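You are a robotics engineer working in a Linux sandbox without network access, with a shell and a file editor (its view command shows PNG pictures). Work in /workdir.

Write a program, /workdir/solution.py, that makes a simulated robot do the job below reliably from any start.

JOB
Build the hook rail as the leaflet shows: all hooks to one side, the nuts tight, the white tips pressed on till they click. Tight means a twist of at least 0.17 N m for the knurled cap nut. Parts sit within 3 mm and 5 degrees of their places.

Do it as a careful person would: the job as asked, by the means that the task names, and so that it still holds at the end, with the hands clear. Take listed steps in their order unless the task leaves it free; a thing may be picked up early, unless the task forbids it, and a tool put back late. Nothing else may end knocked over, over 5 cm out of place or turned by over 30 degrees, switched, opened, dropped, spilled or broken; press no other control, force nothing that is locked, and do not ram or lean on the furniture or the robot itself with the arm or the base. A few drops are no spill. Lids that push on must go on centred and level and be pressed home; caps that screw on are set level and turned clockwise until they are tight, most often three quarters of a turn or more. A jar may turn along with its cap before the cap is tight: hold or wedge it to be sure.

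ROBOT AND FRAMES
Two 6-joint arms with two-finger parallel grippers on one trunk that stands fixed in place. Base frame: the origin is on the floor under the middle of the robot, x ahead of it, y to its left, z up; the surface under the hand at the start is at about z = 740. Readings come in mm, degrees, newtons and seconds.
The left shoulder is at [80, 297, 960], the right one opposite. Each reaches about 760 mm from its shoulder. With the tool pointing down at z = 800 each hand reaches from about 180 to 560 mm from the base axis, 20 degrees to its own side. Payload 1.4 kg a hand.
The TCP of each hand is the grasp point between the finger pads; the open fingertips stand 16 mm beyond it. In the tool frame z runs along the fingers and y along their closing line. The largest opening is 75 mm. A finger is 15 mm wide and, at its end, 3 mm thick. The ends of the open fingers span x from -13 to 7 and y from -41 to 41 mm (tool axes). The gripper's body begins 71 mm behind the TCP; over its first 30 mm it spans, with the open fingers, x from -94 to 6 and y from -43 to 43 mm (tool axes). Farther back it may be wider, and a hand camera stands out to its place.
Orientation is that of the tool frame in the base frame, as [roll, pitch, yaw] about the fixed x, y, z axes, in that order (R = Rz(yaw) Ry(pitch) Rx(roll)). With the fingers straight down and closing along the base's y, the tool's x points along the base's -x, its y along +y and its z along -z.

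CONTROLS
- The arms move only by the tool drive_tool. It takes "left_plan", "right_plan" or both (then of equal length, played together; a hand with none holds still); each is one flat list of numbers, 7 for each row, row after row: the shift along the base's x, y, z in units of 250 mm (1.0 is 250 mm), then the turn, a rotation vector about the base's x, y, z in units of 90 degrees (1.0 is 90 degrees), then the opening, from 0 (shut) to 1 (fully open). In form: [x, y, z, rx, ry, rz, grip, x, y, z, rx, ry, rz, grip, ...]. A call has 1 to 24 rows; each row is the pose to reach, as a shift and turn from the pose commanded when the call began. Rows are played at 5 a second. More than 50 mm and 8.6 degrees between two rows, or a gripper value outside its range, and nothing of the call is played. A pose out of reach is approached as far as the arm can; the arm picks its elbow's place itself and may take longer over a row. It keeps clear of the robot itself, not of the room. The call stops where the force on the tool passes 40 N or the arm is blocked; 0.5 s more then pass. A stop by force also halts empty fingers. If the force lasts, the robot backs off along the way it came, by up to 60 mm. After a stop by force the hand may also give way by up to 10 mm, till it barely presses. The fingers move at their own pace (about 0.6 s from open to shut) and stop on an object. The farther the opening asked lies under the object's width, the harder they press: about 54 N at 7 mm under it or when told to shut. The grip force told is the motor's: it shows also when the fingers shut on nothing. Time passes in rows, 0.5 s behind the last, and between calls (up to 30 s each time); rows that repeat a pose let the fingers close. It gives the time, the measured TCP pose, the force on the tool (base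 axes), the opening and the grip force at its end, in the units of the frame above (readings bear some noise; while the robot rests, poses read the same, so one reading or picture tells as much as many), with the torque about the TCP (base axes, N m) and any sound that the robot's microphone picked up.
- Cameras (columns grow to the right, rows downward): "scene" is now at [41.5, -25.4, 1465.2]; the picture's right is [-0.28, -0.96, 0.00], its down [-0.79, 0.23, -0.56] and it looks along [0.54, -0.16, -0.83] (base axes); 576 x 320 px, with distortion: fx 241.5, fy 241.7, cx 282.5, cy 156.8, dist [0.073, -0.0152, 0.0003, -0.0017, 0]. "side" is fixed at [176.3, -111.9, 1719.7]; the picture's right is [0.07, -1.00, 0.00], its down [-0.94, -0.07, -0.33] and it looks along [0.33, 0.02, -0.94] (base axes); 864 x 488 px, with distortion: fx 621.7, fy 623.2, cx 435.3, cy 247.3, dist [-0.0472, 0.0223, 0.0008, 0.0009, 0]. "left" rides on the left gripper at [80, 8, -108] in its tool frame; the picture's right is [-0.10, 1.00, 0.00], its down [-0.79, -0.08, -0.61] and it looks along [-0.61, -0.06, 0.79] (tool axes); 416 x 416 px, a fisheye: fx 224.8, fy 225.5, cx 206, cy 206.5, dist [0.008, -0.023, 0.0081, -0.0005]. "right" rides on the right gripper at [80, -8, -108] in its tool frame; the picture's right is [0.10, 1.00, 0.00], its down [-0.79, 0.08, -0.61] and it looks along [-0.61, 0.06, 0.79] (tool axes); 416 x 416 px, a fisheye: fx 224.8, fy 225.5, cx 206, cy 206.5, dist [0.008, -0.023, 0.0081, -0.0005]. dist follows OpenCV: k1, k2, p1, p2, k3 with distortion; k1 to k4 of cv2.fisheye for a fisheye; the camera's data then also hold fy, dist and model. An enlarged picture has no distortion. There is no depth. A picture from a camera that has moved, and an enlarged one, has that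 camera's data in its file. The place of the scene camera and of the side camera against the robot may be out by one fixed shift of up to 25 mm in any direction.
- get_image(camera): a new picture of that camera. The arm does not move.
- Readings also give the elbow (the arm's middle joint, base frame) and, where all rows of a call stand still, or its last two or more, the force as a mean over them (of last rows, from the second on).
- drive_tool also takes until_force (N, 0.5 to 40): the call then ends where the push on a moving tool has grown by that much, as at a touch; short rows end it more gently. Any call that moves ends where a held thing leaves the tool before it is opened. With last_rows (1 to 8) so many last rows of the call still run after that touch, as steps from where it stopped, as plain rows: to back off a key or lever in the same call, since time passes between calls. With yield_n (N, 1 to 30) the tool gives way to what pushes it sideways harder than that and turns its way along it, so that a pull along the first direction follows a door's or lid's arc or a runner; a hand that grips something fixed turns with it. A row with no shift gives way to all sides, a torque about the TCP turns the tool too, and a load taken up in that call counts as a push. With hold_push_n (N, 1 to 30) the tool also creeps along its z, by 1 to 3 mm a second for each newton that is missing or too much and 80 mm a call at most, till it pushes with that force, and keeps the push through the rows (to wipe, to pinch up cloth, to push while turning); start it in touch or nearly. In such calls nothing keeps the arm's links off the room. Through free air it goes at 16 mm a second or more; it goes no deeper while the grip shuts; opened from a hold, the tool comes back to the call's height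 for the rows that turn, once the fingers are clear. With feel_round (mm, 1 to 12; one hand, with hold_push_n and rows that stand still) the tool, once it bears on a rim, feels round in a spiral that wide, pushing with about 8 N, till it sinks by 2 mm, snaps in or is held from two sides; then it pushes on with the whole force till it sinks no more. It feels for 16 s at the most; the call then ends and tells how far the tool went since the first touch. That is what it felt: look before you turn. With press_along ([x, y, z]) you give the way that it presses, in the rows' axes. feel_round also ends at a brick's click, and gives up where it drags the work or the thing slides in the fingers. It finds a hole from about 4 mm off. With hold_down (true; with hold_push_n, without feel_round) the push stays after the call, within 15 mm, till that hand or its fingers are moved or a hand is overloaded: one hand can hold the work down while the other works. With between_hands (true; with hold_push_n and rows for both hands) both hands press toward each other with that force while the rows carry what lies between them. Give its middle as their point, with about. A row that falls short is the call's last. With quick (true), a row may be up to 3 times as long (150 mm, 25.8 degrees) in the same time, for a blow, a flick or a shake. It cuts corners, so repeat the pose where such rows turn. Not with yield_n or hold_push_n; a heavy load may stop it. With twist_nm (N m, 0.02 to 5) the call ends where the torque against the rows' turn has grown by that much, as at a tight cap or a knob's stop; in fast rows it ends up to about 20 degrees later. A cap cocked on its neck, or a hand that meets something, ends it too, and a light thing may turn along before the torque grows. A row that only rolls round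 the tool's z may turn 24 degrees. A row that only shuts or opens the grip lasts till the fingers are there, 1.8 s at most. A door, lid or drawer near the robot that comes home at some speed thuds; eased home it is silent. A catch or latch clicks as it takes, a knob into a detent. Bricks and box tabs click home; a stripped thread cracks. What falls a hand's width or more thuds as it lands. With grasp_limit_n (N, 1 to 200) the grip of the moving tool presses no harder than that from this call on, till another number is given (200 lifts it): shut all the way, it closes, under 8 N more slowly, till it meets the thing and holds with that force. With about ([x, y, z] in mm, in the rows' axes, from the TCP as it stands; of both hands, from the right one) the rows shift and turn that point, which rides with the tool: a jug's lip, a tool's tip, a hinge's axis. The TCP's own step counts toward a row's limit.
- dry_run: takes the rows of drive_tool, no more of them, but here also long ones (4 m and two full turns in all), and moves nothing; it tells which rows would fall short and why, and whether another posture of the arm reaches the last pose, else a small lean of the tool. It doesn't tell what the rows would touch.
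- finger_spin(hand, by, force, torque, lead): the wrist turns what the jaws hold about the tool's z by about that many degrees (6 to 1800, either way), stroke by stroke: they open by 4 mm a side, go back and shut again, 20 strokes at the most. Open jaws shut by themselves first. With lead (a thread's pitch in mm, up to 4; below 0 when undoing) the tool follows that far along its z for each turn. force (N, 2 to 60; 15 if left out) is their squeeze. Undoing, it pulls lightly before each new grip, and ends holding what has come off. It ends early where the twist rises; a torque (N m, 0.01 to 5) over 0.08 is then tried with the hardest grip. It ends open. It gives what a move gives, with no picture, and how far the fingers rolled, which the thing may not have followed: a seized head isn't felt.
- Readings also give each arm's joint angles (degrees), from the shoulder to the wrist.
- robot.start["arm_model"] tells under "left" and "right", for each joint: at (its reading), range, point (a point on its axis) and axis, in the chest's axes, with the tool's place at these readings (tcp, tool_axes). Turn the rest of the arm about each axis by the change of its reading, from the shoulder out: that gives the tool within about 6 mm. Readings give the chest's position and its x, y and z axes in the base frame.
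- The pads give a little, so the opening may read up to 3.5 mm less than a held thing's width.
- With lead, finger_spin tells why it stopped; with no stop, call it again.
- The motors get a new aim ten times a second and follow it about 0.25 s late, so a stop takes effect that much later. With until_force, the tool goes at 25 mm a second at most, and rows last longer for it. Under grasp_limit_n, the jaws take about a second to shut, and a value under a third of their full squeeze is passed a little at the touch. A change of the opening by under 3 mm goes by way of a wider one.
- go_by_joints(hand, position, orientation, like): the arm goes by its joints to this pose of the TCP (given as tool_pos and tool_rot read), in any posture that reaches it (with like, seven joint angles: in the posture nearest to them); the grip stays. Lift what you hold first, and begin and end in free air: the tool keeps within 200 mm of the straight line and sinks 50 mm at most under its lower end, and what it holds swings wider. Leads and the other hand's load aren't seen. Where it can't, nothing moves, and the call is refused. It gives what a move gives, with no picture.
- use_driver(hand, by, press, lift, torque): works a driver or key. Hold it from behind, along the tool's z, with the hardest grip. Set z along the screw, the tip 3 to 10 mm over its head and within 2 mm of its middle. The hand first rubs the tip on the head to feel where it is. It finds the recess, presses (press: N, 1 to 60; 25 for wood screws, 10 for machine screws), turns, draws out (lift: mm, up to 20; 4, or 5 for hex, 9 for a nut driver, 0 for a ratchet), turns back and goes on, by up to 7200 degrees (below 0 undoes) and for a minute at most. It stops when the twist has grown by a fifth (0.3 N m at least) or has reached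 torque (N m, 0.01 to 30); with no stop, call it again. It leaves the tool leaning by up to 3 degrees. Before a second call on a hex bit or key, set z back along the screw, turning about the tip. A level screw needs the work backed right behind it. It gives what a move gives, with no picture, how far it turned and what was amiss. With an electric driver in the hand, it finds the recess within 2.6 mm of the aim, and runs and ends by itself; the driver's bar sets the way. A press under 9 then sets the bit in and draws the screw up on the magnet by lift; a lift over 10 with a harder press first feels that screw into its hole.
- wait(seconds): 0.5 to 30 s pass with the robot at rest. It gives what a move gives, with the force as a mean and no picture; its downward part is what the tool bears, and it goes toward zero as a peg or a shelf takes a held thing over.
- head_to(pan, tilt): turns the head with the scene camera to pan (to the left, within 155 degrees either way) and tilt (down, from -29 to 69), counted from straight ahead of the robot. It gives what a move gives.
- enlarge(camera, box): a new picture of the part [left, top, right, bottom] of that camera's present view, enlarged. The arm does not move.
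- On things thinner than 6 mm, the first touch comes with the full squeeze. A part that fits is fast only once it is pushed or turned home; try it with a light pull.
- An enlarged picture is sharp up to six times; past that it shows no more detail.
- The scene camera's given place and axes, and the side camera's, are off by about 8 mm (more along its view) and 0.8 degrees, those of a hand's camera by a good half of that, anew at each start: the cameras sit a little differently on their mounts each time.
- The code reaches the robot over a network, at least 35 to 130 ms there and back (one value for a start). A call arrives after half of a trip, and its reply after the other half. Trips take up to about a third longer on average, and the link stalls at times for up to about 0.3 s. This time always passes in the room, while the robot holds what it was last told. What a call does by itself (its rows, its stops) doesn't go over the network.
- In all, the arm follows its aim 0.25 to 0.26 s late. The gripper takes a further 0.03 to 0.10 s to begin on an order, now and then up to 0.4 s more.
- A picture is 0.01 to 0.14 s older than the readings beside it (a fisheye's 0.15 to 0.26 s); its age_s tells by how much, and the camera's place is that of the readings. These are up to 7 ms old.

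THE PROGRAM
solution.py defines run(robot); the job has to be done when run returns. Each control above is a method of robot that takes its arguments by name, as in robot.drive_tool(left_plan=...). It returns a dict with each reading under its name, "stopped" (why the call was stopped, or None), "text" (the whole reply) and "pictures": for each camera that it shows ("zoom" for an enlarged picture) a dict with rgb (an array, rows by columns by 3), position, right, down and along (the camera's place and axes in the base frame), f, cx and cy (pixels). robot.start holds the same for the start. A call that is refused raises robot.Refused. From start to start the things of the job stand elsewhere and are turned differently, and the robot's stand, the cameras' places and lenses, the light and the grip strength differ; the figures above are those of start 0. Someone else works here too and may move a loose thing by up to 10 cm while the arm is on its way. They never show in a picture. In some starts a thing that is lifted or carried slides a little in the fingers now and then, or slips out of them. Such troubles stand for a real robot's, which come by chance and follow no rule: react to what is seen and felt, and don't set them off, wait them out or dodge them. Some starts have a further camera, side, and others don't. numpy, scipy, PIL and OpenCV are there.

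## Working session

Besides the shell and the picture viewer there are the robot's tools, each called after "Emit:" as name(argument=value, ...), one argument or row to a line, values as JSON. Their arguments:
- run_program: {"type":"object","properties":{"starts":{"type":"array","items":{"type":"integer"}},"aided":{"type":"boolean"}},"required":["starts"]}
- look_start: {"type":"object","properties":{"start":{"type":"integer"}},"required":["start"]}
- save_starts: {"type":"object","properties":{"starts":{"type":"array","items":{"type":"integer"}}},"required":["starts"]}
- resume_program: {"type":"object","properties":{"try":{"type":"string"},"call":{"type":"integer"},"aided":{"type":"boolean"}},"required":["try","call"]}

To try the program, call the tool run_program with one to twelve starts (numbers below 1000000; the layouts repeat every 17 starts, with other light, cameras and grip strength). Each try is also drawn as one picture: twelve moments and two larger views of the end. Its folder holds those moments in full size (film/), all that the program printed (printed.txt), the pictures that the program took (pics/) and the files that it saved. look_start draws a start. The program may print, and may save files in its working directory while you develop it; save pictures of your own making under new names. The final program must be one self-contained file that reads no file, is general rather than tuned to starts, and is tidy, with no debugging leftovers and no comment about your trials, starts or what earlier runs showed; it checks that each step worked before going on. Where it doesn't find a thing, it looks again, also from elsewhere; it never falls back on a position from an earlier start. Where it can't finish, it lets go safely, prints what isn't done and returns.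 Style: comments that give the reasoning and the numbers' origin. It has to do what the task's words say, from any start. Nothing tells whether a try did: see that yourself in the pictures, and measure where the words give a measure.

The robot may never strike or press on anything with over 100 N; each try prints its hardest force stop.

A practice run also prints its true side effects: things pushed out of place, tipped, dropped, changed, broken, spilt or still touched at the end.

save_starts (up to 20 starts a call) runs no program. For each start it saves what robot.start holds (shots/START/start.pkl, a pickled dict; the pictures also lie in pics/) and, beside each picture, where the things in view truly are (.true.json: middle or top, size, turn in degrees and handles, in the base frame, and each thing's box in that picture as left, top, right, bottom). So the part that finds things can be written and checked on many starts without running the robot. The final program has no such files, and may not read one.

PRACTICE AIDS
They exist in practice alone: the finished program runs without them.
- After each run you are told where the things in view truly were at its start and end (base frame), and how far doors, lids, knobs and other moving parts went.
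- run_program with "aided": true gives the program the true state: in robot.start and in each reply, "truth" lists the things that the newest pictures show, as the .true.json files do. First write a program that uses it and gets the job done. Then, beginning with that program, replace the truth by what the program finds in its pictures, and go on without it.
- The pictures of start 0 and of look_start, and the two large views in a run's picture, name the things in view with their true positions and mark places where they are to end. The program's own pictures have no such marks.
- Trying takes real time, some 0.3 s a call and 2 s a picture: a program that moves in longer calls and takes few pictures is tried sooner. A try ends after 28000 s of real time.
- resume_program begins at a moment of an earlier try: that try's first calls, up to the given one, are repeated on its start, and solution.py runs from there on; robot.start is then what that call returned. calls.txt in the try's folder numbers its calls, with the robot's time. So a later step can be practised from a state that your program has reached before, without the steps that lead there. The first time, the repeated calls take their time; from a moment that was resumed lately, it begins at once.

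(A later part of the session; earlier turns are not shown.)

Emit:
run_program(
  starts=[17,18,19,20,21,22,23,24,25,26,27,28],
)

```text
start 17: the program ran to its end; ended at 476 s after 297 calls; force stops 0; side effects: none; picture: runs/022_start17/film.png
truly, at the start (base frame, mm): wall plate middle [487.0, -138.0, 768.0], turned -90.0 degrees; face bar middle [575.0, -69.0, 757.0], turned -81.0 degrees; rail spacer middle [523.0, 304.0, 748.0], turned -119.0 degrees; rail hook middle [403.0, -452.0, 760.0], turned -122.0 degrees; rail spacer middle [493.0, 129.0, 748.0], turned 161.0 degrees; rail hook middle [586.0, -410.0, 760.0], turned -82.0 degrees; rail spacer middle [556.0, 155.0, 748.0], turned 39.0 degrees; rail hook middle [341.0, -45.0, 760.0], turned -179.0 degrees; rail spacer middle [620.0, 281.0, 748.0], turned 179.0 degrees; rail hook middle [467.0, -376.0, 760.0], turned 100.0 degrees; knurled cap nut middle [711.0, 161.0, 751.0], turned 44.0 degrees; hook tip middle [293.0, -337.0, 748.0], turned 42.0 degrees; knurled cap nut middle [448.0, 168.0, 751.0], turned 7.0 degrees; hook tip middle [377.0, -276.0, 748.0], turned -166.0 degrees; knurled cap nut middle [443.0, 219.0, 751.0], turned 146.0 degrees; hook tip middle [276.0, 68.0, 748.0], turned -169.0 degrees
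truly, at the end (base frame, mm): wall plate middle [487.0, -138.0, 768.0], turned -90.0 degrees; face bar middle [575.0, -69.0, 757.0], turned -81.0 degrees; rail spacer middle [488.0, -180.0, 756.0], turned 167.0 degrees; rail hook middle [403.0, -452.0, 760.0], turned -122.0 degrees; rail spacer middle [487.0, -10.0, 756.0], turned 142.0 degrees; rail hook middle [586.0, -410.0, 760.0], turned -82.0 degrees; rail spacer middle [487.0, -95.0, 756.0], turned 15.0 degrees; rail hook middle [341.0, -45.0, 760.0], turned -179.0 degrees; rail spacer middle [488.0, -265.0, 756.0], turned 99.0 degrees; rail hook middle [467.0, -376.0, 760.0], turned 100.0 degrees; knurled cap nut middle [711.0, 161.0, 751.0], turned 44.0 degrees; hook tip middle [293.0, -337.0, 748.0], turned 42.0 degrees; knurled cap nut middle [448.0, 168.0, 751.0], turned 7.0 degrees; hook tip middle [377.0, -276.0, 748.0], turned -166.0 degrees; knurled cap nut middle [443.0, 219.0, 751.0], turned 146.0 degrees; hook tip middle [276.0, 68.0, 748.0], turned -169.0 degrees

start 18: the program ran to its end; ended at 1211 s after 727 calls; force stops 0; side effects: none; picture: runs/022_start18/film.png
truly, at the start (base frame, mm): wall plate middle [407.0, -201.0, 768.0], turned -89.0 degrees; face bar middle [483.0, -127.0, 757.0], turned -89.0 degrees; rail spacer middle [433.0, 20.0, 748.0], turned -17.0 degrees; rail hook middle [242.0, -442.0, 760.0], turned 63.0 degrees; rail spacer middle [548.0, -53.0, 748.0], turned -172.0 degrees; rail hook middle [492.0, -555.0, 760.0], turned -179.0 degrees; rail spacer middle [303.0, 52.0, 748.0], turned -90.0 degrees; rail hook middle [408.0, -443.0, 760.0], turned 168.0 degrees; rail spacer middle [470.0, 80.0, 748.0], turned 111.0 degrees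; rail hook middle [239.0, -350.0, 760.0], turned -34.0 degrees; knurled cap nut middle [241.0, -71.0, 751.0], turned 38.0 degrees; hook tip middle [295.0, -113.0, 748.0], turned -74.0 degrees; knurled cap nut middle [600.0, 71.0, 751.0], turned -148.0 degrees; hook tip middle [190.0, -32.0, 748.0], turned -166.0 degrees; knurled cap nut middle [380.0, 220.0, 751.0], turned 11.0 degrees; hook tip middle [221.0, -525.0, 748.0], turned -110.0 degrees
truly, at the end (base frame, mm): wall plate middle [409.0, -202.0, 768.0], turned -90.0 degrees; face bar middle [409.0, -202.0, 767.0], turned -90.0 degrees; rail spacer middle [409.0, -160.0, 756.0], turned -137.0 degrees; rail hook middle [393.0, -160.0, 786.0], turned -89.0 degrees; rail spacer middle [410.0, -245.0, 756.0], turned -71.0 degrees; rail hook middle [393.0, -329.0, 786.0], turned -90.0 degrees; rail spacer middle [410.0, -74.0, 756.0], turned -110.0 degrees; rail hook middle [393.0, -245.0, 786.0], turned -89.0 degrees; rail spacer middle [409.0, -330.0, 756.0], turned 69.0 degrees; rail hook middle [393.0, -76.0, 786.0], turned -88.0 degrees; knurled cap nut middle [409.0, -159.0, 793.0], turned -5.0 degrees; hook tip middle [363.0, -246.0, 805.0], turned -94.0 degrees; knurled cap nut middle [410.0, -329.0, 793.0], turned -122.0 degrees; hook tip middle [190.0, -32.0, 748.0], turned -166.0 degrees; knurled cap nut middle [410.0, -244.0, 793.0], turned -52.0 degrees; hook tip middle [363.0, -77.0, 805.0], turned 1.0 degrees

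start 19: the program ran to its end; ended at 747 s after 449 calls; force stops 0; side effects: none; picture: runs/022_start19/film.png
truly, at the start (base frame, mm): wall plate middle [489.0, -133.0, 768.0], turned -85.0 degrees; face bar middle [580.0, -100.0, 757.0], turned -90.0 degrees; rail spacer middle [453.0, 232.0, 748.0], turned -14.0 degrees; rail hook middle [308.0, -235.0, 760.0], turned 92.0 degrees; rail spacer middle [415.0, 129.0, 748.0], turned -157.0 degrees; rail hook middle [604.0, -423.0, 760.0], turned -107.0 degrees; rail spacer middle [435.0, 181.0, 748.0], turned -90.0 degrees; rail hook middle [482.0, -371.0, 760.0], turned -39.0 degrees; rail spacer middle [634.0, 271.0, 748.0], turned 0.0 degrees; rail hook middle [344.0, -447.0, 760.0], turned -62.0 degrees; knurled cap nut middle [670.0, 86.0, 751.0], turned -3.0 degrees; hook tip middle [416.0, -113.0, 748.0], turned -19.0 degrees; knurled cap nut middle [390.0, -19.0, 751.0], turned 114.0 degrees; hook tip middle [281.0, -275.0, 748.0], turned 13.0 degrees; knurled cap nut middle [364.0, -179.0, 751.0], turned 126.0 degrees; hook tip middle [383.0, -75.0, 748.0], turned 69.0 degrees
truly, at the end (base frame, mm): wall plate middle [488.0, -133.0, 768.0], turned -85.0 degrees; face bar middle [488.0, -132.0, 767.0], turned -85.0 degrees; rail spacer middle [493.0, -175.0, 756.0], turned -92.0 degrees; rail hook middle [461.0, -8.0, 786.0], turned -85.0 degrees; rail spacer middle [477.0, -6.0, 756.0], turned -170.0 degrees; rail hook middle [664.0, -415.0, 760.0], turned -148.0 degrees; rail spacer middle [484.0, -90.0, 756.0], turned -116.0 degrees; rail hook middle [477.0, -176.0, 786.0], turned -85.0 degrees; rail spacer middle [500.0, -259.0, 756.0], turned -98.0 degrees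; rail hook middle [468.0, -92.0, 786.0], turned -85.0 degrees; knurled cap nut middle [670.0, 86.0, 751.0], turned -3.0 degrees; hook tip middle [416.0, -113.0, 748.0], turned -19.0 degrees; knurled cap nut middle [390.0, -19.0, 751.0], turned 114.0 degrees; hook tip middle [281.0, -275.0, 748.0], turned 13.0 degrees; knurled cap nut middle [364.0, -179.0, 751.0], turned 126.0 degrees; hook tip middle [383.0, -75.0, 748.0], turned 69.0 degrees

start 20: the program ran to its end; ended at 386 s after 271 calls; force stops 0; side effects: none; picture: runs/022_start20/film.png
truly, at the start (base frame, mm): wall plate middle [430.0, -150.0, 768.0], turned -90.0 degrees; face bar middle [521.0, -100.0, 757.0], turned -89.0 degrees; rail spacer middle [334.0, -41.0, 748.0], turned -64.0 degrees; rail hook middle [279.0, -348.0, 760.0], turned 92.0 degrees; rail spacer middle [376.0, 166.0, 748.0], turned -37.0 degrees; rail hook middle [594.0, -368.0, 760.0], turned 31.0 degrees; rail spacer middle [340.0, 121.0, 748.0], turned 76.0 degrees; rail hook middle [373.0, -564.0, 760.0], turned 117.0 degrees; rail spacer middle [589.0, 28.0, 748.0], turned 107.0 degrees; rail hook middle [557.0, -483.0, 760.0], turned -108.0 degrees; knurled cap nut middle [301.0, 61.0, 751.0], turned -91.0 degrees; hook tip middle [298.0, 118.0, 748.0], turned -134.0 degrees; knurled cap nut middle [548.0, 133.0, 751.0], turned 55.0 degrees; hook tip middle [230.0, -2.0, 748.0], turned 136.0 degrees; knurled cap nut middle [653.0, 90.0, 751.0], turned -38.0 degrees; hook tip middle [331.0, -103.0, 748.0], turned 135.0 degrees
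truly, at the end (base frame, mm): wall plate middle [430.0, -150.0, 768.0], turned -90.0 degrees; face bar middle [521.0, -100.0, 757.0], turned -89.0 degrees; rail spacer middle [497.0, 220.0, 749.0], turned -161.0 degrees; rail hook middle [279.0, -348.0, 760.0], turned 92.0 degrees; rail spacer middle [430.0, -107.0, 756.0], turned -55.0 degrees; rail hook middle [594.0, -368.0, 760.0], turned 31.0 degrees; rail spacer middle [430.0, -22.0, 756.0], turned 144.0 degrees; rail hook middle [373.0, -564.0, 760.0], turned 117.0 degrees; rail spacer middle [430.0, -192.0, 756.0], turned 86.0 degrees; rail hook middle [557.0, -483.0, 760.0], turned -108.0 degrees; knurled cap nut middle [222.0, 25.0, 751.0], turned -90.0 degrees; hook tip middle [298.0, 118.0, 748.0], turned -134.0 degrees; knurled cap nut middle [548.0, 133.0, 751.0], turned 55.0 degrees; hook tip middle [230.0, -2.0, 748.0], turned 136.0 degrees; knurled cap nut middle [653.0, 90.0, 751.0], turned -38.0 degrees; hook tip middle [331.0, -103.0, 748.0], turned 135.0 degrees

start 21: the program ran to its end; ended at 1197 s after 691 calls; force stops 0; side effects: none; picture: runs/022_start21/film.png
truly, at the start (base frame, mm): wall plate middle [448.0, -292.0, 768.0], turned -90.0 degrees; face bar middle [530.0, -145.0, 757.0], turned -94.0 degrees; rail spacer middle [254.0, -267.0, 748.0], turned 160.0 degrees; rail hook middle [602.0, -367.0, 760.0], turned -179.0 degrees; rail spacer middle [344.0, -136.0, 748.0], turned 138.0 degrees; rail hook middle [331.0, -268.0, 760.0], turned -139.0 degrees; rail spacer middle [393.0, -44.0, 748.0], turned -138.0 degrees; rail hook middle [354.0, -541.0, 760.0], turned 20.0 degrees; rail spacer middle [350.0, -30.0, 748.0], turned 106.0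 degrees; rail hook middle [334.0, -333.0, 760.0], turned 90.0 degrees; knurled cap nut middle [496.0, 86.0, 751.0], turned 95.0 degrees; hook tip middle [601.0, -51.0, 748.0], turned -91.0 degrees; knurled cap nut middle [454.0, 28.0, 751.0], turned 10.0 degrees; hook tip middle [375.0, -203.0, 748.0], turned 30.0 degrees; knurled cap nut middle [522.0, 135.0, 751.0], turned 103.0 degrees; hook tip middle [405.0, 87.0, 748.0], turned 27.0 degrees
truly, at the end (base frame, mm): wall plate middle [458.0, -292.0, 768.0], turned -90.0 degrees; face bar middle [458.0, -291.0, 767.0], turned -90.0 degrees; rail spacer middle [458.0, -164.0, 756.0], turned 138.0 degrees; rail hook middle [442.0, -420.0, 786.0], turned -90.0 degrees; rail spacer middle [458.0, -250.0, 756.0], turned 123.0 degrees; rail hook middle [441.0, -250.0, 786.0], turned -89.0 degrees; rail spacer middle [458.0, -420.0, 756.0], turned 162.0 degrees; rail hook middle [441.0, -335.0, 786.0], turned -89.0 degrees; rail spacer middle [458.0, -335.0, 756.0], turned 57.0 degrees; rail hook middle [442.0, -165.0, 786.0], turned -89.0 degrees; knurled cap nut middle [458.0, -335.0, 793.0], turned 32.0 degrees; hook tip middle [412.0, -420.0, 805.0], turned -130.0 degrees; knurled cap nut middle [458.0, -250.0, 793.0], turned 78.0 degrees; hook tip middle [411.0, -251.0, 805.0], turned -10.0 degrees; knurled cap nut middle [458.0, -420.0, 793.0], turned 26.0 degrees; hook tip middle [411.0, -336.0, 805.0], turned 76.0 degrees

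start 22: the program ran to its end; ended at 651 s after 395 calls; force stops 0; side effects: none; picture: runs/022_start22/film.png
truly, at the start (base frame, mm): wall plate middle [468.0, -179.0, 768.0], turned -91.0 degrees; face bar middle [577.0, -179.0, 757.0], turned -98.0 degrees; rail spacer middle [393.0, -75.0, 748.0], turned 10.0 degrees; rail hook middle [684.0, -532.0, 760.0], turned 35.0 degrees; rail spacer middle [355.0, 79.0, 748.0], turned -61.0 degrees; rail hook middle [423.0, -537.0, 760.0], turned 84.0 degrees; rail spacer middle [287.0, 39.0, 748.0], turned -44.0 degrees; rail hook middle [350.0, -251.0, 760.0], turned 101.0 degrees; rail spacer middle [468.0, 73.0, 748.0], turned 94.0 degrees; rail hook middle [471.0, -461.0, 760.0], turned 92.0 degrees; knurled cap nut middle [291.0, 174.0, 751.0], turned -41.0 degrees; hook tip middle [571.0, 49.0, 748.0], turned -149.0 degrees; knurled cap nut middle [346.0, -13.0, 751.0], turned 38.0 degrees; hook tip middle [378.0, -398.0, 748.0], turned 31.0 degrees; knurled cap nut middle [302.0, -87.0, 751.0], turned 150.0 degrees; hook tip middle [633.0, 111.0, 748.0], turned 141.0 degrees
truly, at the end (base frame, mm): wall plate middle [468.0, -179.0, 768.0], turned -91.0 degrees; face bar middle [468.0, -180.0, 767.0], turned -92.0 degrees; rail spacer middle [471.0, -52.0, 756.0], turned -82.0 degrees; rail hook middle [718.0, -548.0, 760.0], turned 23.0 degrees; rail spacer middle [467.0, -221.0, 756.0], turned -14.0 degrees; rail hook middle [454.0, -136.0, 786.0], turned -92.0 degrees; rail spacer middle [469.0, -136.0, 756.0], turned -87.0 degrees; rail hook middle [456.0, -51.0, 786.0], turned -92.0 degrees; rail spacer middle [464.0, -306.0, 756.0], turned 54.0 degrees; rail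 hook middle [452.0, -221.0, 786.0], turned -92.0 degrees; knurled cap nut middle [291.0, 174.0, 751.0], turned -41.0 degrees; hook tip middle [571.0, 49.0, 748.0], turned -149.0 degrees; knurled cap nut middle [346.0, -13.0, 751.0], turned 38.0 degrees; hook tip middle [378.0, -398.0, 748.0], turned 31.0 degrees; knurled cap nut middle [302.0, -87.0, 751.0], turned 150.0 degrees; hook tip middle [633.0, 111.0, 748.0], turned 141.0 degrees

start 23: the program ran to its end; ended at 461 s after 293 calls; force stops 0; side effects: none; picture: runs/022_start23/film.png
truly, at the start (base frame, mm): wall plate middle [378.0, -151.0, 768.0], turned -86.0 degrees; face bar middle [479.0, -123.0, 757.0], turned -89.0 degrees; rail spacer middle [343.0, 198.0, 748.0], turned -132.0 degrees; rail hook middle [435.0, -437.0, 760.0], turned -25.0 degrees; rail spacer middle [236.0, -114.0, 748.0], turned 135.0 degrees; rail hook middle [266.0, -366.0, 760.0], turned -94.0 degrees; rail spacer middle [459.0, 133.0, 748.0], turned -31.0 degrees; rail hook middle [541.0, -300.0, 760.0], turned -19.0 degrees; rail spacer middle [548.0, -124.0, 748.0], turned -79.0 degrees; rail hook middle [265.0, -496.0, 760.0], turned 70.0 degrees; knurled cap nut middle [240.0, -64.0, 751.0], turned -73.0 degrees; hook tip middle [257.0, -408.0, 748.0], turned 27.0 degrees; knurled cap nut middle [284.0, -183.0, 751.0], turned -150.0 degrees; hook tip middle [219.0, 9.0, 748.0], turned 129.0 degrees; knurled cap nut middle [344.0, 75.0, 751.0], turned -67.0 degrees; hook tip middle [403.0, 102.0, 748.0], turned 90.0 degrees
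truly, at the end (base frame, mm): wall plate middle [378.0, -151.0, 768.0], turned -86.0 degrees; face bar middle [378.0, -150.0, 767.0], turned -86.0 degrees; rail spacer middle [380.0, -193.0, 756.0], turned -180.0 degrees; rail hook middle [435.0, -437.0, 760.0], turned -25.0 degrees; rail spacer middle [369.0, -23.0, 756.0], turned 129.0 degrees; rail hook middle [264.0, -408.0, 748.0], turned 73.0 degrees; rail spacer middle [386.0, -278.0, 756.0], turned -77.0 degrees; rail hook middle [541.0, -300.0, 760.0], turned -19.0 degrees; rail spacer middle [375.0, -108.0, 756.0], turned -168.0 degrees; rail hook middle [265.0, -496.0, 760.0], turned 70.0 degrees; knurled cap nut middle [240.0, -64.0, 751.0], turned -73.0 degrees; hook tip middle [257.0, -408.0, 748.0], turned 27.0 degrees; knurled cap nut middle [284.0, -183.0, 751.0], turned -150.0 degrees; hook tip middle [219.0, 9.0, 748.0], turned 129.0 degrees; knurled cap nut middle [344.0, 75.0, 751.0], turned -67.0 degrees; hook tip middle [403.0, 102.0, 748.0], turned 90.0 degrees

start 24: the program ran to its end; ended at 1291 s after 747 calls; force stops 0; side effects: none; picture: runs/022_start24/film.png
truly, at the start (base frame, mm): wall plate middle [439.0, -187.0, 768.0], turned -91.0 degrees; face bar middle [552.0, -133.0, 757.0], turned -98.0 degrees; rail spacer middle [285.0, 80.0, 748.0], turned -88.0 degrees; rail hook middle [316.0, -360.0, 760.0], turned -102.0 degrees; rail spacer middle [410.0, 49.0, 748.0], turned 75.0 degrees; rail hook middle [602.0, -395.0, 760.0], turned -178.0 degrees; rail spacer middle [324.0, -95.0, 748.0], turned 61.0 degrees; rail hook middle [538.0, -461.0, 760.0], turned 177.0 degrees; rail spacer middle [453.0, 137.0, 748.0], turned 60.0 degrees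; rail hook middle [428.0, -456.0, 760.0], turned 26.0 degrees; knurled cap nut middle [503.0, 139.0, 751.0], turned 61.0 degrees; hook tip middle [376.0, 201.0, 748.0], turned -30.0 degrees; knurled cap nut middle [417.0, 194.0, 751.0], turned -112.0 degrees; hook tip middle [282.0, -179.0, 748.0], turned -48.0 degrees; knurled cap nut middle [337.0, -174.0, 751.0], turned 161.0 degrees; hook tip middle [310.0, -265.0, 748.0], turned 158.0 degrees
truly, at the end (base frame, mm): wall plate middle [438.0, -186.0, 768.0], turned -90.0 degrees; face bar middle [438.0, -187.0, 767.0], turned -90.0 degrees; rail spacer middle [439.0, -143.0, 756.0], turned -131.0 degrees; rail hook middle [423.0, -58.0, 786.0], turned -91.0 degrees; rail spacer middle [438.0, -228.0, 756.0], turned 144.0 degrees; rail hook middle [421.0, -313.0, 786.0], turned -91.0 degrees; rail spacer middle [439.0, -58.0, 756.0], turned 49.0 degrees; rail hook middle [421.0, -229.0, 786.0], turned -90.0 degrees; rail spacer middle [437.0, -314.0, 756.0], turned 10.0 degrees; rail hook middle [422.0, -144.0, 786.0], turned -90.0 degrees; knurled cap nut middle [437.0, -313.0, 793.0], turned -4.0 degrees; hook tip middle [391.0, -313.0, 805.0], turned -118.0 degrees; knurled cap nut middle [438.0, -228.0, 793.0], turned -169.0 degrees; hook tip middle [392.0, -144.0, 805.0], turned -49.0 degrees; knurled cap nut middle [439.0, -58.0, 793.0], turned 146.0 degrees; hook tip middle [393.0, -58.0, 805.0], turned -173.0 degrees

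start 25: the program ran to its end; ended at 482 s after 279 calls; force stops 0; side effects: hr bar is still touched; picture: runs/022_start25/film.png
truly, at the start (base frame, mm): wall plate middle [431.0, -71.0, 768.0], turned -86.0 degrees; face bar middle [544.0, -72.0, 757.0], turned -91.0 degrees; rail spacer middle [227.0, 171.0, 748.0], turned -32.0 degrees; rail hook middle [369.0, -444.0, 760.0], turned -74.0 degrees; rail spacer middle [479.0, 195.0, 748.0], turned -173.0 degrees; rail hook middle [432.0, -314.0, 760.0], turned 101.0 degrees; rail spacer middle [585.0, 149.0, 748.0], turned -16.0 degrees; rail hook middle [317.0, -211.0, 760.0], turned 114.0 degrees; rail spacer middle [606.0, 88.0, 748.0], turned 61.0 degrees; rail hook middle [573.0, -360.0, 760.0], turned 77.0 degrees; knurled cap nut middle [565.0, 308.0, 751.0], turned 154.0 degrees; hook tip middle [275.0, 132.0, 748.0], turned 88.0 degrees; knurled cap nut middle [497.0, 315.0, 751.0], turned -175.0 degrees; hook tip middle [374.0, 196.0, 748.0], turned -175.0 degrees; knurled cap nut middle [286.0, -129.0, 751.0], turned 156.0 degrees; hook tip middle [373.0, -361.0, 748.0], turned -90.0 degrees
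truly, at the end (base frame, mm): wall plate middle [431.0, -71.0, 768.0], turned -86.0 degrees; face bar middle [430.0, -72.0, 822.0], turned -86.0 degrees; rail spacer middle [422.0, 57.0, 756.0], turned -62.0 degrees; rail hook middle [369.0, -444.0, 760.0], turned -74.0 degrees; rail spacer middle [428.0, -28.0, 756.0], turned 161.0 degrees; rail hook middle [432.0, -314.0, 760.0], turned 101.0 degrees; rail spacer middle [441.0, -198.0, 756.0], turned 28.0 degrees; rail hook middle [317.0, -211.0, 760.0], turned 114.0 degrees; rail spacer middle [435.0, -113.0, 756.0], turned 13.0 degrees; rail hook middle [573.0, -360.0, 760.0], turned 77.0 degrees; knurled cap nut middle [565.0, 308.0, 751.0], turned 154.0 degrees; hook tip middle [275.0, 132.0, 748.0], turned 88.0 degrees; knurled cap nut middle [497.0, 315.0, 751.0], turned -175.0 degrees; hook tip middle [374.0, 196.0, 748.0], turned -175.0 degrees; knurled cap nut middle [286.0, -129.0, 751.0], turned 156.0 degrees; hook tip middle [373.0, -361.0, 748.0], turned -90.0 degrees

start 26: the program ran to its end; ended at 1334 s after 762 calls; force stops 0; side effects: none; picture: runs/022_start26/film.png
truly, at the start (base frame, mm): wall plate middle [494.0, -154.0, 768.0], turned -89.0 degrees; face bar middle [571.0, -105.0, 757.0], turned -88.0 degrees; rail spacer middle [293.0, 35.0, 748.0], turned -97.0 degrees; rail hook middle [513.0, -502.0, 760.0], turned -101.0 degrees; rail spacer middle [573.0, 152.0, 748.0], turned 113.0 degrees; rail hook middle [498.0, -374.0, 760.0], turned 70.0 degrees; rail spacer middle [299.0, -83.0, 748.0], turned 121.0 degrees; rail hook middle [331.0, -321.0, 760.0], turned 56.0 degrees; rail spacer middle [419.0, 8.0, 748.0], turned 178.0 degrees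; rail hook middle [389.0, -496.0, 760.0], turned 4.0 degrees; knurled cap nut middle [324.0, -187.0, 751.0], turned -59.0 degrees; hook tip middle [351.0, -259.0, 748.0], turned -166.0 degrees; knurled cap nut middle [501.0, 99.0, 751.0], turned 32.0 degrees; hook tip middle [382.0, -22.0, 748.0], turned -129.0 degrees; knurled cap nut middle [406.0, 98.0, 751.0], turned 14.0 degrees; hook tip middle [393.0, -158.0, 748.0], turned 34.0 degrees
truly, at the end (base frame, mm): wall plate middle [500.0, -151.0, 768.0], turned -90.0 degrees; face bar middle [500.0, -152.0, 767.0], turned -90.0 degrees; rail spacer middle [501.0, -109.0, 756.0], turned 158.0 degrees; rail hook middle [484.0, -279.0, 786.0], turned -90.0 degrees; rail spacer middle [500.0, -279.0, 756.0], turned 41.0 degrees; rail hook middle [484.0, -194.0, 786.0], turned -90.0 degrees; rail spacer middle [500.0, -24.0, 756.0], turned 0.0 degrees; rail hook middle [484.0, -24.0, 786.0], turned -90.0 degrees; rail spacer middle [501.0, -194.0, 756.0], turned -149.0 degrees; rail hook middle [484.0, -110.0, 786.0], turned -89.0 degrees; knurled cap nut middle [500.0, -24.0, 793.0], turned 50.0 degrees; hook tip middle [454.0, -110.0, 805.0], turned -147.0 degrees; knurled cap nut middle [500.0, -194.0, 793.0], turned -12.0 degrees; hook tip middle [453.0, -279.0, 804.0], turned -170.0 degrees; knurled cap nut middle [500.0, -109.0, 793.0], turned 1.0 degrees; hook tip middle [454.0, -195.0, 805.0], turned 12.0 degrees

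start 27: the program ran to its end; ended at 1261 s after 785 calls; force stops 0; side effects: none; picture: runs/022_start27/film.png
truly, at the start (base frame, mm): wall plate middle [387.0, -180.0, 768.0], turned -92.0 degrees; face bar middle [475.0, -157.0, 757.0], turned -92.0 degrees; rail spacer middle [299.0, -155.0, 748.0], turned -25.0 degrees; rail hook middle [305.0, -296.0, 760.0], turned 18.0 degrees; rail spacer middle [451.0, 57.0, 748.0], turned 91.0 degrees; rail hook middle [401.0, -445.0, 760.0], turned -155.0 degrees; rail spacer middle [261.0, -77.0, 748.0], turned -14.0 degrees; rail hook middle [474.0, -405.0, 760.0], turned 30.0 degrees; rail spacer middle [361.0, 176.0, 748.0], turned -159.0 degrees; rail hook middle [289.0, -514.0, 760.0], turned -7.0 degrees; knurled cap nut middle [520.0, 220.0, 751.0], turned 173.0 degrees; hook tip middle [175.0, -245.0, 748.0], turned 93.0 degrees; knurled cap nut middle [257.0, 46.0, 751.0], turned 4.0 degrees; hook tip middle [314.0, -104.0, 748.0], turned 53.0 degrees; knurled cap nut middle [256.0, -3.0, 751.0], turned 135.0 degrees; hook tip middle [330.0, 121.0, 748.0], turned -171.0 degrees
truly, at the end (base frame, mm): wall plate middle [387.0, -181.0, 768.0], turned -92.0 degrees; face bar middle [386.0, -182.0, 767.0], turned -93.0 degrees; rail spacer middle [392.0, -54.0, 756.0], turned -17.0 degrees; rail hook middle [377.0, -53.0, 786.0], turned -93.0 degrees; rail spacer middle [385.0, -224.0, 756.0], turned 176.0 degrees; rail hook middle [368.0, -223.0, 786.0], turned -93.0 degrees; rail spacer middle [388.0, -139.0, 756.0], turned -38.0 degrees; rail hook middle [365.0, -308.0, 786.0], turned -92.0 degrees; rail spacer middle [381.0, -308.0, 756.0], turned 137.0 degrees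; rail hook middle [372.0, -138.0, 786.0], turned -92.0 degrees; knurled cap nut middle [381.0, -308.0, 793.0], turned -15.0 degrees; hook tip middle [175.0, -245.0, 748.0], turned 93.0 degrees; knurled cap nut middle [388.0, -138.0, 793.0], turned -41.0 degrees; hook tip middle [346.0, -51.0, 805.0], turned 30.0 degrees; knurled cap nut middle [392.0, -53.0, 793.0], turned 98.0 degrees; hook tip middle [338.0, -221.0, 804.0], turned -103.0 degrees

start 28: the program ran to its end; ended at 296 s after 217 calls; force stops 0; side effects: none; picture: runs/022_start28/film.png
truly, at the start (base frame, mm): wall plate middle [478.0, -206.0, 768.0], turned -85.0 degrees; face bar middle [596.0, -344.0, 757.0], turned -86.0 degrees; rail spacer middle [502.0, 39.0, 748.0], turned 81.0 degrees; rail hook middle [337.0, -361.0, 760.0], turned -131.0 degrees; rail spacer middle [335.0, 18.0, 748.0], turned 99.0 degrees; rail hook middle [415.0, -573.0, 760.0], turned -147.0 degrees; rail spacer middle [598.0, -78.0, 748.0], turned -176.0 degrees; rail hook middle [683.0, -593.0, 760.0], turned -154.0 degrees; rail spacer middle [591.0, -8.0, 748.0], turned 179.0 degrees; rail hook middle [346.0, -449.0, 760.0], turned 89.0 degrees; knurled cap nut middle [347.0, -215.0, 751.0], turned 135.0 degrees; hook tip middle [402.0, -116.0, 748.0], turned -57.0 degrees; knurled cap nut middle [333.0, -72.0, 751.0], turned -157.0 degrees; hook tip middle [284.0, -212.0, 748.0], turned 96.0 degrees; knurled cap nut middle [363.0, 137.0, 751.0], turned 88.0 degrees; hook tip middle [501.0, -425.0, 748.0], turned 177.0 degrees
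truly, at the end (base frame, mm): wall plate middle [478.0, -206.0, 768.0], turned -85.0 degrees; face bar middle [596.0, -344.0, 757.0], turned -86.0 degrees; rail spacer middle [474.0, -164.0, 756.0], turned 56.0 degrees; rail hook middle [337.0, -361.0, 760.0], turned -131.0 degrees; rail spacer middle [467.0, -79.0, 756.0], turned 155.0 degrees; rail hook middle [415.0, -573.0, 760.0], turned -147.0 degrees; rail spacer middle [482.0, -248.0, 756.0], turned 161.0 degrees; rail hook middle [683.0, -593.0, 760.0], turned -154.0 degrees; rail spacer middle [491.0, -332.0, 756.0], turned 135.0 degrees; rail hook middle [346.0, -449.0, 760.0], turned 89.0 degrees; knurled cap nut middle [347.0, -215.0, 751.0], turned 135.0 degrees; hook tip middle [402.0, -116.0, 748.0], turned -57.0 degrees; knurled cap nut middle [333.0, -72.0, 751.0], turned -157.0 degrees; hook tip middle [284.0, -212.0, 748.0], turned 96.0 degrees; knurled cap nut middle [363.0, 137.0, 751.0], turned 88.0 degrees; hook tip middle [501.0, -425.0, 748.0], turned 177.0 degrees
```

```bash
cd /workdir; for s in 17 18 19 20 21 22 23 24 25 26 27 28; do echo "--- $s"; grep -E "^(SETBACK|STOP|DONE|FAILED|[A-Za-z_.]*(Error|Setback))" runs/022_start$s/log.txt | cut -c1-200; done
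```

```text
--- 17
SETBACK no bar is in sight and in reach 429.40
SETBACK no bar is in sight and in reach 436.90
SETBACK no bar is in sight and in reach 436.90
SETBACK no bar is in sight and in reach 436.90
SETBACK no bar is in sight and in reach 436.90
SETBACK no bar is in sight and in reach 436.90
FAILED Traceback (most recent call last):
--- 18
SETBACK no tip is in sight and in reach 1185.50
SETBACK no tip is in sight and in reach 1189.90
SETBACK no tip is in sight and in reach 1189.90
SETBACK no tip is in sight and in reach 1189.90
SETBACK no tip is in sight and in reach 1189.90
SETBACK no tip is in sight and in reach 1189.90
FAILED Traceback (most recent call last):
--- 19
SETBACK the fingers missed a hook 581.10
SETBACK the fingers missed a hook 613.90
SETBACK the fingers missed a hook 647.00
SETBACK the fingers missed a hook 680.10
SETBACK the fingers missed a hook 713.80
SETBACK the fingers missed a hook 747.10
FAILED Traceback (most recent call last):
--- 20
STOP right stopped in row 2 (right hand): the held thing left the tool; the commanded pose is now the measured one [462.9 -10.2 833.1] [0.1 0.8 0.5]
SETBACK the right hand was stopped on its way 112.50
STOP right stopped in row 9 (right hand): the held thing left the tool; the commanded pose is now the measured one [398.4 -70.3 854.6] [ 2.   1.1 -0.6]
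SETBACK the right hand was stopped on its way 284.40
SETBACK no spacer is in sight and in reach 339.70
SETBACK no spacer is in sight and in reach 348.70
SETBACK no spacer is in sight and in reach 348.70
SETBACK no spacer is in sight and in reach 348.70
SETBACK no spacer is in sight and in reach 348.70
SETBACK no spacer is in sight and in reach 348.70
FAILED Traceback (most recent call last):
--- 21
DONE
--- 22
SETBACK the fingers missed a hook 497.60
SETBACK the fingers missed a hook 532.80
SETBACK the fingers missed a hook 568.40
SETBACK the fingers missed a hook 603.60
SETBACK the fingers missed a hook 639.50
SETBACK no hook is in sight and in reach 649.10
FAILED Traceback (most recent call last):
--- 23
SETBACK a hook does not lie in the hand as it should 338.50
STOP right stopped in row 1 (right hand): the held thing left the tool; the commanded pose is now the measured one [ 288.6 -374.7  809.6] [-0.1 -1.   0.7]
SETBACK a hook is not where it was 367.60
SETBACK a hook is not where it was 391.80
SETBACK a hook is not where it was 414.90
SETBACK a hook is not where it was 436.20
SETBACK a hook is not where it was 460.60
FAILED Traceback (most recent call last):
--- 24
SETBACK a tip is not where it was 1153.80
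DONE
--- 25
SETBACK a bar sticks on its way down 479.40
FAILED Traceback (most recent call last):
AttributeError: 'NoneType' object has no attribute 'axes'
--- 26
DONE
--- 27
SETBACK a spacer is not where it was 169.70
SETBACK a hook is not where it was 316.50
SETBACK no tip is in sight and in reach 1236.70
SETBACK no tip is in sight and in reach 1240.90
SETBACK no tip is in sight and in reach 1240.90
SETBACK no tip is in sight and in reach 1240.90
SETBACK no tip is in sight and in reach 1240.90
SETBACK no tip is in sight and in reach 1240.90
FAILED Traceback (most recent call last):
--- 28
SETBACK no bar is in sight and in reach 252.00
SETBACK no bar is in sight and in reach 259.40
SETBACK no bar is in sight and in reach 259.40
SETBACK no bar is in sight and in reach 259.40
SETBACK no bar is in sight and in reach 259.40
SETBACK no bar is in sight and in reach 259.40
FAILED Traceback (most recent call last):
```

```bash
cd /workdir; cat src/10_kin.py src/15_shapes.py
```

```text
import copy
import functools

import numpy as np
import cv2
from scipy.spatial import ConvexHull
from scipy.optimize import least_squares
from scipy.spatial.transform import Rotation

# ---------------------------------------------------------------- geometry
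# All lengths are in mm, all angles in degrees.

UP = np.array([0.0, 0.0, 1.0])
DOWN = np.diag([-1.0, 1.0, -1.0])    # tool axes: fingers down, camera toward the robot
TABLE = 740.0                        # the calibration makes this the table's height


def unit(v):
    return v / np.maximum(np.linalg.norm(v, axis=-1, keepdims=True), 1e-9)


def norm(v):
    return np.linalg.norm(v, axis=-1)


def wrap(angle, period=360.0):
    return (angle + period / 2) % period - period / 2


def heading(v):
    return np.degrees(np.arctan2(v[..., 1], v[..., 0]))


def flat(angle):
    """Level unit vector with this heading."""
    a = np.radians(angle)
    return np.stack([np.cos(a), np.sin(a), 0 * a], -1)


def turn(axis, angle):
    """Rotation about x (0), y (1) or z (2); takes arrays of angles too."""
    a = np.radians(np.asarray(angle, float))
    i, j = (axis + 1) % 3, (axis + 2) % 3
    m = np.zeros(a.shape + (3, 3))
    m[..., axis, axis] = 1
    m[..., i, i] = m[..., j, j] = np.cos(a)
    m[..., j, i] = np.sin(a)
    m[..., i, j] = -np.sin(a)
    return m


def from_rotvec(v):
    return Rotation.from_rotvec(v, degrees=True).as_matrix()


def to_rotvec(m):
    return Rotation.from_matrix(m).as_rotvec(degrees=True)


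def between(origin, end, step, angle):
    """Poses from the origin straight to the end, at most `step` and `angle` apart."""
    shift, swing = end[0] - origin[0], to_rotvec(end[1] @ origin[1].T)
    count = int(max(1, np.ceil(norm(shift) / step), np.ceil(norm(swing) / angle)))
    return [(origin[0] + shift * s, from_rotvec(swing * s) @ origin[1]) for s in np.arange(1, count + 1) / count]


def attitude(yaw, tilt=0.0, roll=0.0):
    """Tool axes. yaw: where the camera looks; tilt swings the fingers that way,
    about their closing line; roll lifts one end of the closing line."""
    return turn(2, yaw) @ turn(0, roll) @ turn(1, -np.asarray(tilt, float)) @ DOWN


# ---------------------------------------------------------------- kinematics
# Link lengths as robot.start["arm_model"] gives them; both arms are alike.

SHOULDER_OUT, UPPER_ARM, FOREARM = 20.0, 264.0, float(np.hypot(245, 60))
FOREARM_KINK = float(np.degrees(np.arctan2(60, 245)))
WRIST_LINK = 74.0
WRIST_TO_TCP = np.array([44.0, 0.0, 166.3])      # tool axes
# Joint ranges: pan, shoulder, elbow, wrist pitch, wrist yaw (0 = straight), roll.
# The elbow stays bent: a stretched arm reads its joints' friction as a force of 40 N.
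JOINT_LOW = np.array([-120.0, -60.0, FOREARM_KINK + 14, -88.0, -88.0, -118.0])
JOINT_HIGH = np.array([120.0, 118.0, 165.0, 88.0, 88.0, 118.0])


def forward(q):
    """TCP position (from the top of the pan axis) and tool axes for joint angles q."""
    upper = np.radians(q[..., 1])
    fore = np.radians(q[..., 1] + q[..., 2] - FOREARM_KINK)
    pitch = q[..., 1] + q[..., 2] + q[..., 3]
    link = np.radians(pitch)
    out = SHOULDER_OUT + UPPER_ARM * np.sin(upper) + FOREARM * np.sin(fore) + WRIST_LINK * np.sin(link)
    up = UPPER_ARM * np.cos(upper) + FOREARM * np.cos(fore) + WRIST_LINK * np.cos(link)
    axes = turn(2, q[..., 0]) @ turn(1, pitch - 180) @ turn(0, q[..., 4]) @ turn(2, q[..., 5]) @ DOWN
    return flat(q[..., 0]) * out[..., None] + UP * up[..., None] + axes @ WRIST_TO_TCP, axes


def inverse(pos, axes):
    """Joint angles, elbow up. Out of reach, the elbow comes out under its lower end."""
    wrist = pos - axes @ WRIST_TO_TCP
    pan = heading(wrist)
    local = turn(2, -pan) @ axes
    pitch = np.degrees(np.arctan2(local[..., 0, 2], local[..., 2, 2])) % 360
    yaw = np.degrees(np.arcsin(np.clip(local[..., 1, 2], -1, 1)))
    rest = turn(0, -yaw) @ turn(1, 180 - pitch) @ local @ DOWN
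    out = norm(wrist[..., :2]) - SHOULDER_OUT - WRIST_LINK * np.sin(np.radians(pitch))
    up = wrist[..., 2] - WRIST_LINK * np.cos(np.radians(pitch))
    cos_bend = (out ** 2 + up ** 2 - UPPER_ARM ** 2 - FOREARM ** 2) / (2 * UPPER_ARM * FOREARM)
    bend = np.arccos(np.clip(cos_bend, -1, 1))
    shoulder = np.degrees(np.arctan2(out, up)
                          - np.arctan2(FOREARM * np.sin(bend), UPPER_ARM + FOREARM * np.cos(bend)))
    elbow = np.degrees(bend) + FOREARM_KINK - 100 * np.maximum(cos_bend - 1, 0)
    return np.stack([pan, shoulder, elbow, pitch - shoulder - elbow, yaw, heading(rest[..., 0])], -1)



# ---------------------------------------------------------------- shapes
# Every thing is a few convex solids. They give the edges to look for in a picture,
# tell what hides what, and tell how near the hand would come.

def segment(start, end, step):
    """Points along a straight edge, each followed by the edge's direction."""
    count = max(1, int(round(norm(end - start) / step)))
    points = start + np.outer((np.arange(count) + 0.5) / count, end - start)
    return np.c_[points, np.tile(unit(end - start), (count, 1))]


def circle(radius, height, step):
    around = np.linspace(0, 360, max(8, int(2 * np.pi * radius / step)), endpoint=False)
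    return np.c_[flat(around) * radius + UP * height, flat(around + 90)]


class Lathe:
    """A turned solid: (radius, height) pairs from its foot up. On a smooth one only
    the outline shows, on the others every rim."""

    def __init__(self, profile, at=(0, 0, 0), axes=np.eye(3), bore=0.0, smooth=False):
        self.radii, self.heights = np.array(profile, float).T
        self.at, self.axes, self.bore, self.smooth = np.array(at, float), axes, bore, smooth

    def gap(self, points):
        local = (points - self.at) @ self.axes
        z = local[..., 2]
        return np.maximum(norm(local[..., :2]) - np.interp(z, self.heights, self.radii),
                          np.maximum(self.heights[0] - z, z - self.heights[-1]))

    def edges(self, eye, step):
        eye = (eye - self.at) @ self.axes
        r, z = self.radii, self.heights
        # A face is seen where the cosine of the angle from the eye's side exceeds its limit.
        limits = (r[:-1] - (z[:-1] - eye[2]) * np.diff(r) / np.diff(z)) / norm(eye[:2])
        limits = np.r_[2 * np.sign(eye[2] - z[0]), limits, 2 * np.sign(z[-1] - eye[2])]
        found = [circle(self.bore, z[-1], step)] if self.bore else []
        for i in range(len(r)):
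            rim = circle(r[i], z[i], step)
            cosine = rim[:, :2] @ unit(eye[:2]) / r[i]
            below, above = cosine > limits[i], cosine > limits[i + 1]
            found.append(rim[below ^ above if self.smooth else below | above])
            if abs(limits[i + 1]) < 1:
                for way in flat(heading(eye) + np.degrees(np.arccos(limits[i + 1])) * np.array([-1, 1])):
                    found.append(segment(way * r[i] + UP * z[i], way * r[i + 1] + UP * z[i + 1], step))
        found = np.concatenate(found)
        return np.c_[found[:, :3] @ self.axes.T + self.at, found[:, 3:] @ self.axes.T]


class Hull:
    """The convex solid round these corners."""

    def __init__(self, corners):
        self.hull = ConvexHull(corners)
        self.corners, self.planes = self.hull.points, self.hull.equations

    def creases(self):
        faces = self.hull.simplices
        return [self.corners[np.intersect1d(faces[a], faces[b])] for a, others in enumerate(self.hull.neighbors)
                for b in others if a < b and self.planes[a, :3] @ self.planes[b, :3] < 0.99]

    def gap(self, points):
        return (points @ self.planes[:, :3].T + self.planes[:, 3]).max(-1)

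    def edges(self, eye, step):
        return np.concatenate([segment(a, b, step) for a, b in self.creases])


class Drilled:
    """A flat solid with upright holes through it."""

    def __init__(self, solid, places, radius):
        self.solid, self.places, self.radius = solid, places, radius

    def gap(self, points):
        to_hole = norm(points[..., None, :2] - self.places[:, :2]).min(-1)
        return np.maximum(self.solid.gap(points), self.radius - to_hole)

    def edges(self, eye, step):
        # The rims are drawn closer than the long edges, since they alone tell the lengthwise place.
        rims = [circle(self.radius, z, step / 2) + np.r_[place, 0, 0, 0]
                for z in np.unique(self.solid.corners[:, 2]) for place in self.places]
        return np.concatenate([self.solid.edges(eye, step)] + rims)


def block(xs, ys, zs):
    return Hull([(x, y, z) for x in xs for y in ys for z in zs])


def fingers(opening, length):
    """The last `length` mm of both fingers, in tool axes. As the hand's camera shows them,
    they are straight on its side, and widen and thicken evenly from a flat end."""
    return [Hull([(x, side * ((opening + PAD_GIVE) / 2 + y), FINGERTIP - back) for back in (0, length)
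                  for x in (7, -4.2 - 0.9 * back) for y in (0, 2.75 + 0.173 * back)]) for side in (-1, 1)]


# The parts' sizes, measured in enlarged pictures. A part's origin is in the middle of
# its foot (a hook's: under its hub); a hook's prong lies along x, the rail along y.
FINGERTIP = 16.0
PAD_GIVE = 1.3           # the opening reads this much under the gap between the fingers
STUD_PLACES = np.outer([127.5, 42.5, -42.5, -127.5], [0, 1, 0])
STUD_TOP = 56.0
PRONG = np.array([47.0, 0.0, 0.0])
PRONG_TOP, HUB_TOP = 40.0, 16.0


def stud(at):
    return [Lathe([(4, 8), (4, 39)], at, smooth=True), Lathe([(4, 38.7), (4, 54.4), (2.9, STUD_TOP)], at)]


def cap_nut(at):
    return [Lathe([(10.7, 0), (10.9, 15.3)], at, smooth=True), Lathe([(10.9, 16.6), (8, 21.6), (7.3, 22)], at)]


SHAPES = {
    "stud": stud((0, 0, 0)),
    "plate": [block((-30, 30), (-170, 170), (0, 8))] + [solid for at in STUD_PLACES for solid in stud(at)],
    "bar": [Drilled(block((-15, 15), (-170, 170), (0, 6)), STUD_PLACES, 4.7)],
    "spacer": [Lathe([(10, 0), (10, 16)], bore=5.6)],
    "nut": cap_nut((0, 0, 0)),
    "tip": [Lathe([(7.5, 0), (7.5, 12.6), (6.1, 14.6), (4, 16)], smooth=True)],
    "hook": [Lathe([(3.5, 8), (3.5, PRONG[0])], (0, 0, 9.8), turn(1, 90), smooth=True),
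             Lathe([(3.5, 9.8), (3.5, 38.8), (2.4, PRONG_TOP)], PRONG),
             Lathe([(10, 4), (10, 15), (9, 16)], bore=4.6)]
            + [block((side * inner, side * 19), (-11, 11), zs)
               for side in (-1, 1) for inner, zs in ((5.5, (4, 8)), (15.5, (0, 4)))],
}


SIGHT_STEPS = np.r_[0.5, 1, 2, 3, 4.5, 6:30:2, 30:100:4, 100:200:8]      # along a line of sight


class Thing:
    """Solids with a pose: a part, the fingers, or something in the way."""

    def __init__(self, kind, pos, axes=np.eye(3), solids=None):
        self.kind, self.pos, self.axes = kind, np.array(pos, float), axes
        self.solids = SHAPES[kind] if solids is None else solids
        self.match = 0.0

    def at(self, pos, axes=None):
        return Thing(self.kind, pos, self.axes if axes is None else axes, self.solids)

    def seen_from(self, pos, axes):
        """The same thing in the frame with this pose."""
        return self.at((self.pos - pos) @ axes, axes.T @ self.axes)

    def carried_by(self, pos, axes):
        return self.at(pos + axes @ self.pos, axes @ self.axes)

    def world(self, points):
        return points @ self.axes.T + self.pos

    def gap(self, points):
        """About how far these points are from it; below 0 inside."""
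        local = (points - self.pos) @ self.axes
        return functools.reduce(np.minimum, (solid.gap(local) for solid in self.solids))

    @property
    def yaw(self):
        return heading(self.axes[:, 0])

    def skin(self):
        """Points along its edges, close enough that no finger fits between them."""
        above = np.array([1.0, 0, 2000])
        return self.world(np.concatenate([solid.edges(above, 5.0)[:, :3] for solid in self.solids]))

    def edges(self, eye, step, cover=()):
        """Points on the edges that show from there, and the edges' directions."""
        found = np.concatenate([solid.edges((eye - self.pos) @ self.axes, step) for solid in self.solids])
        points = self.world(found[:, :3])
        rays = points[:, None] + unit(eye - points)[:, None] * SIGHT_STEPS[:, None]
        seen = self.gap(rays).min(1) > -0.15
        for other in cover:
            seen &= other.gap(rays).min(1) > 0.7
        return points[seen], found[seen, 3:] @ self.axes.T
```

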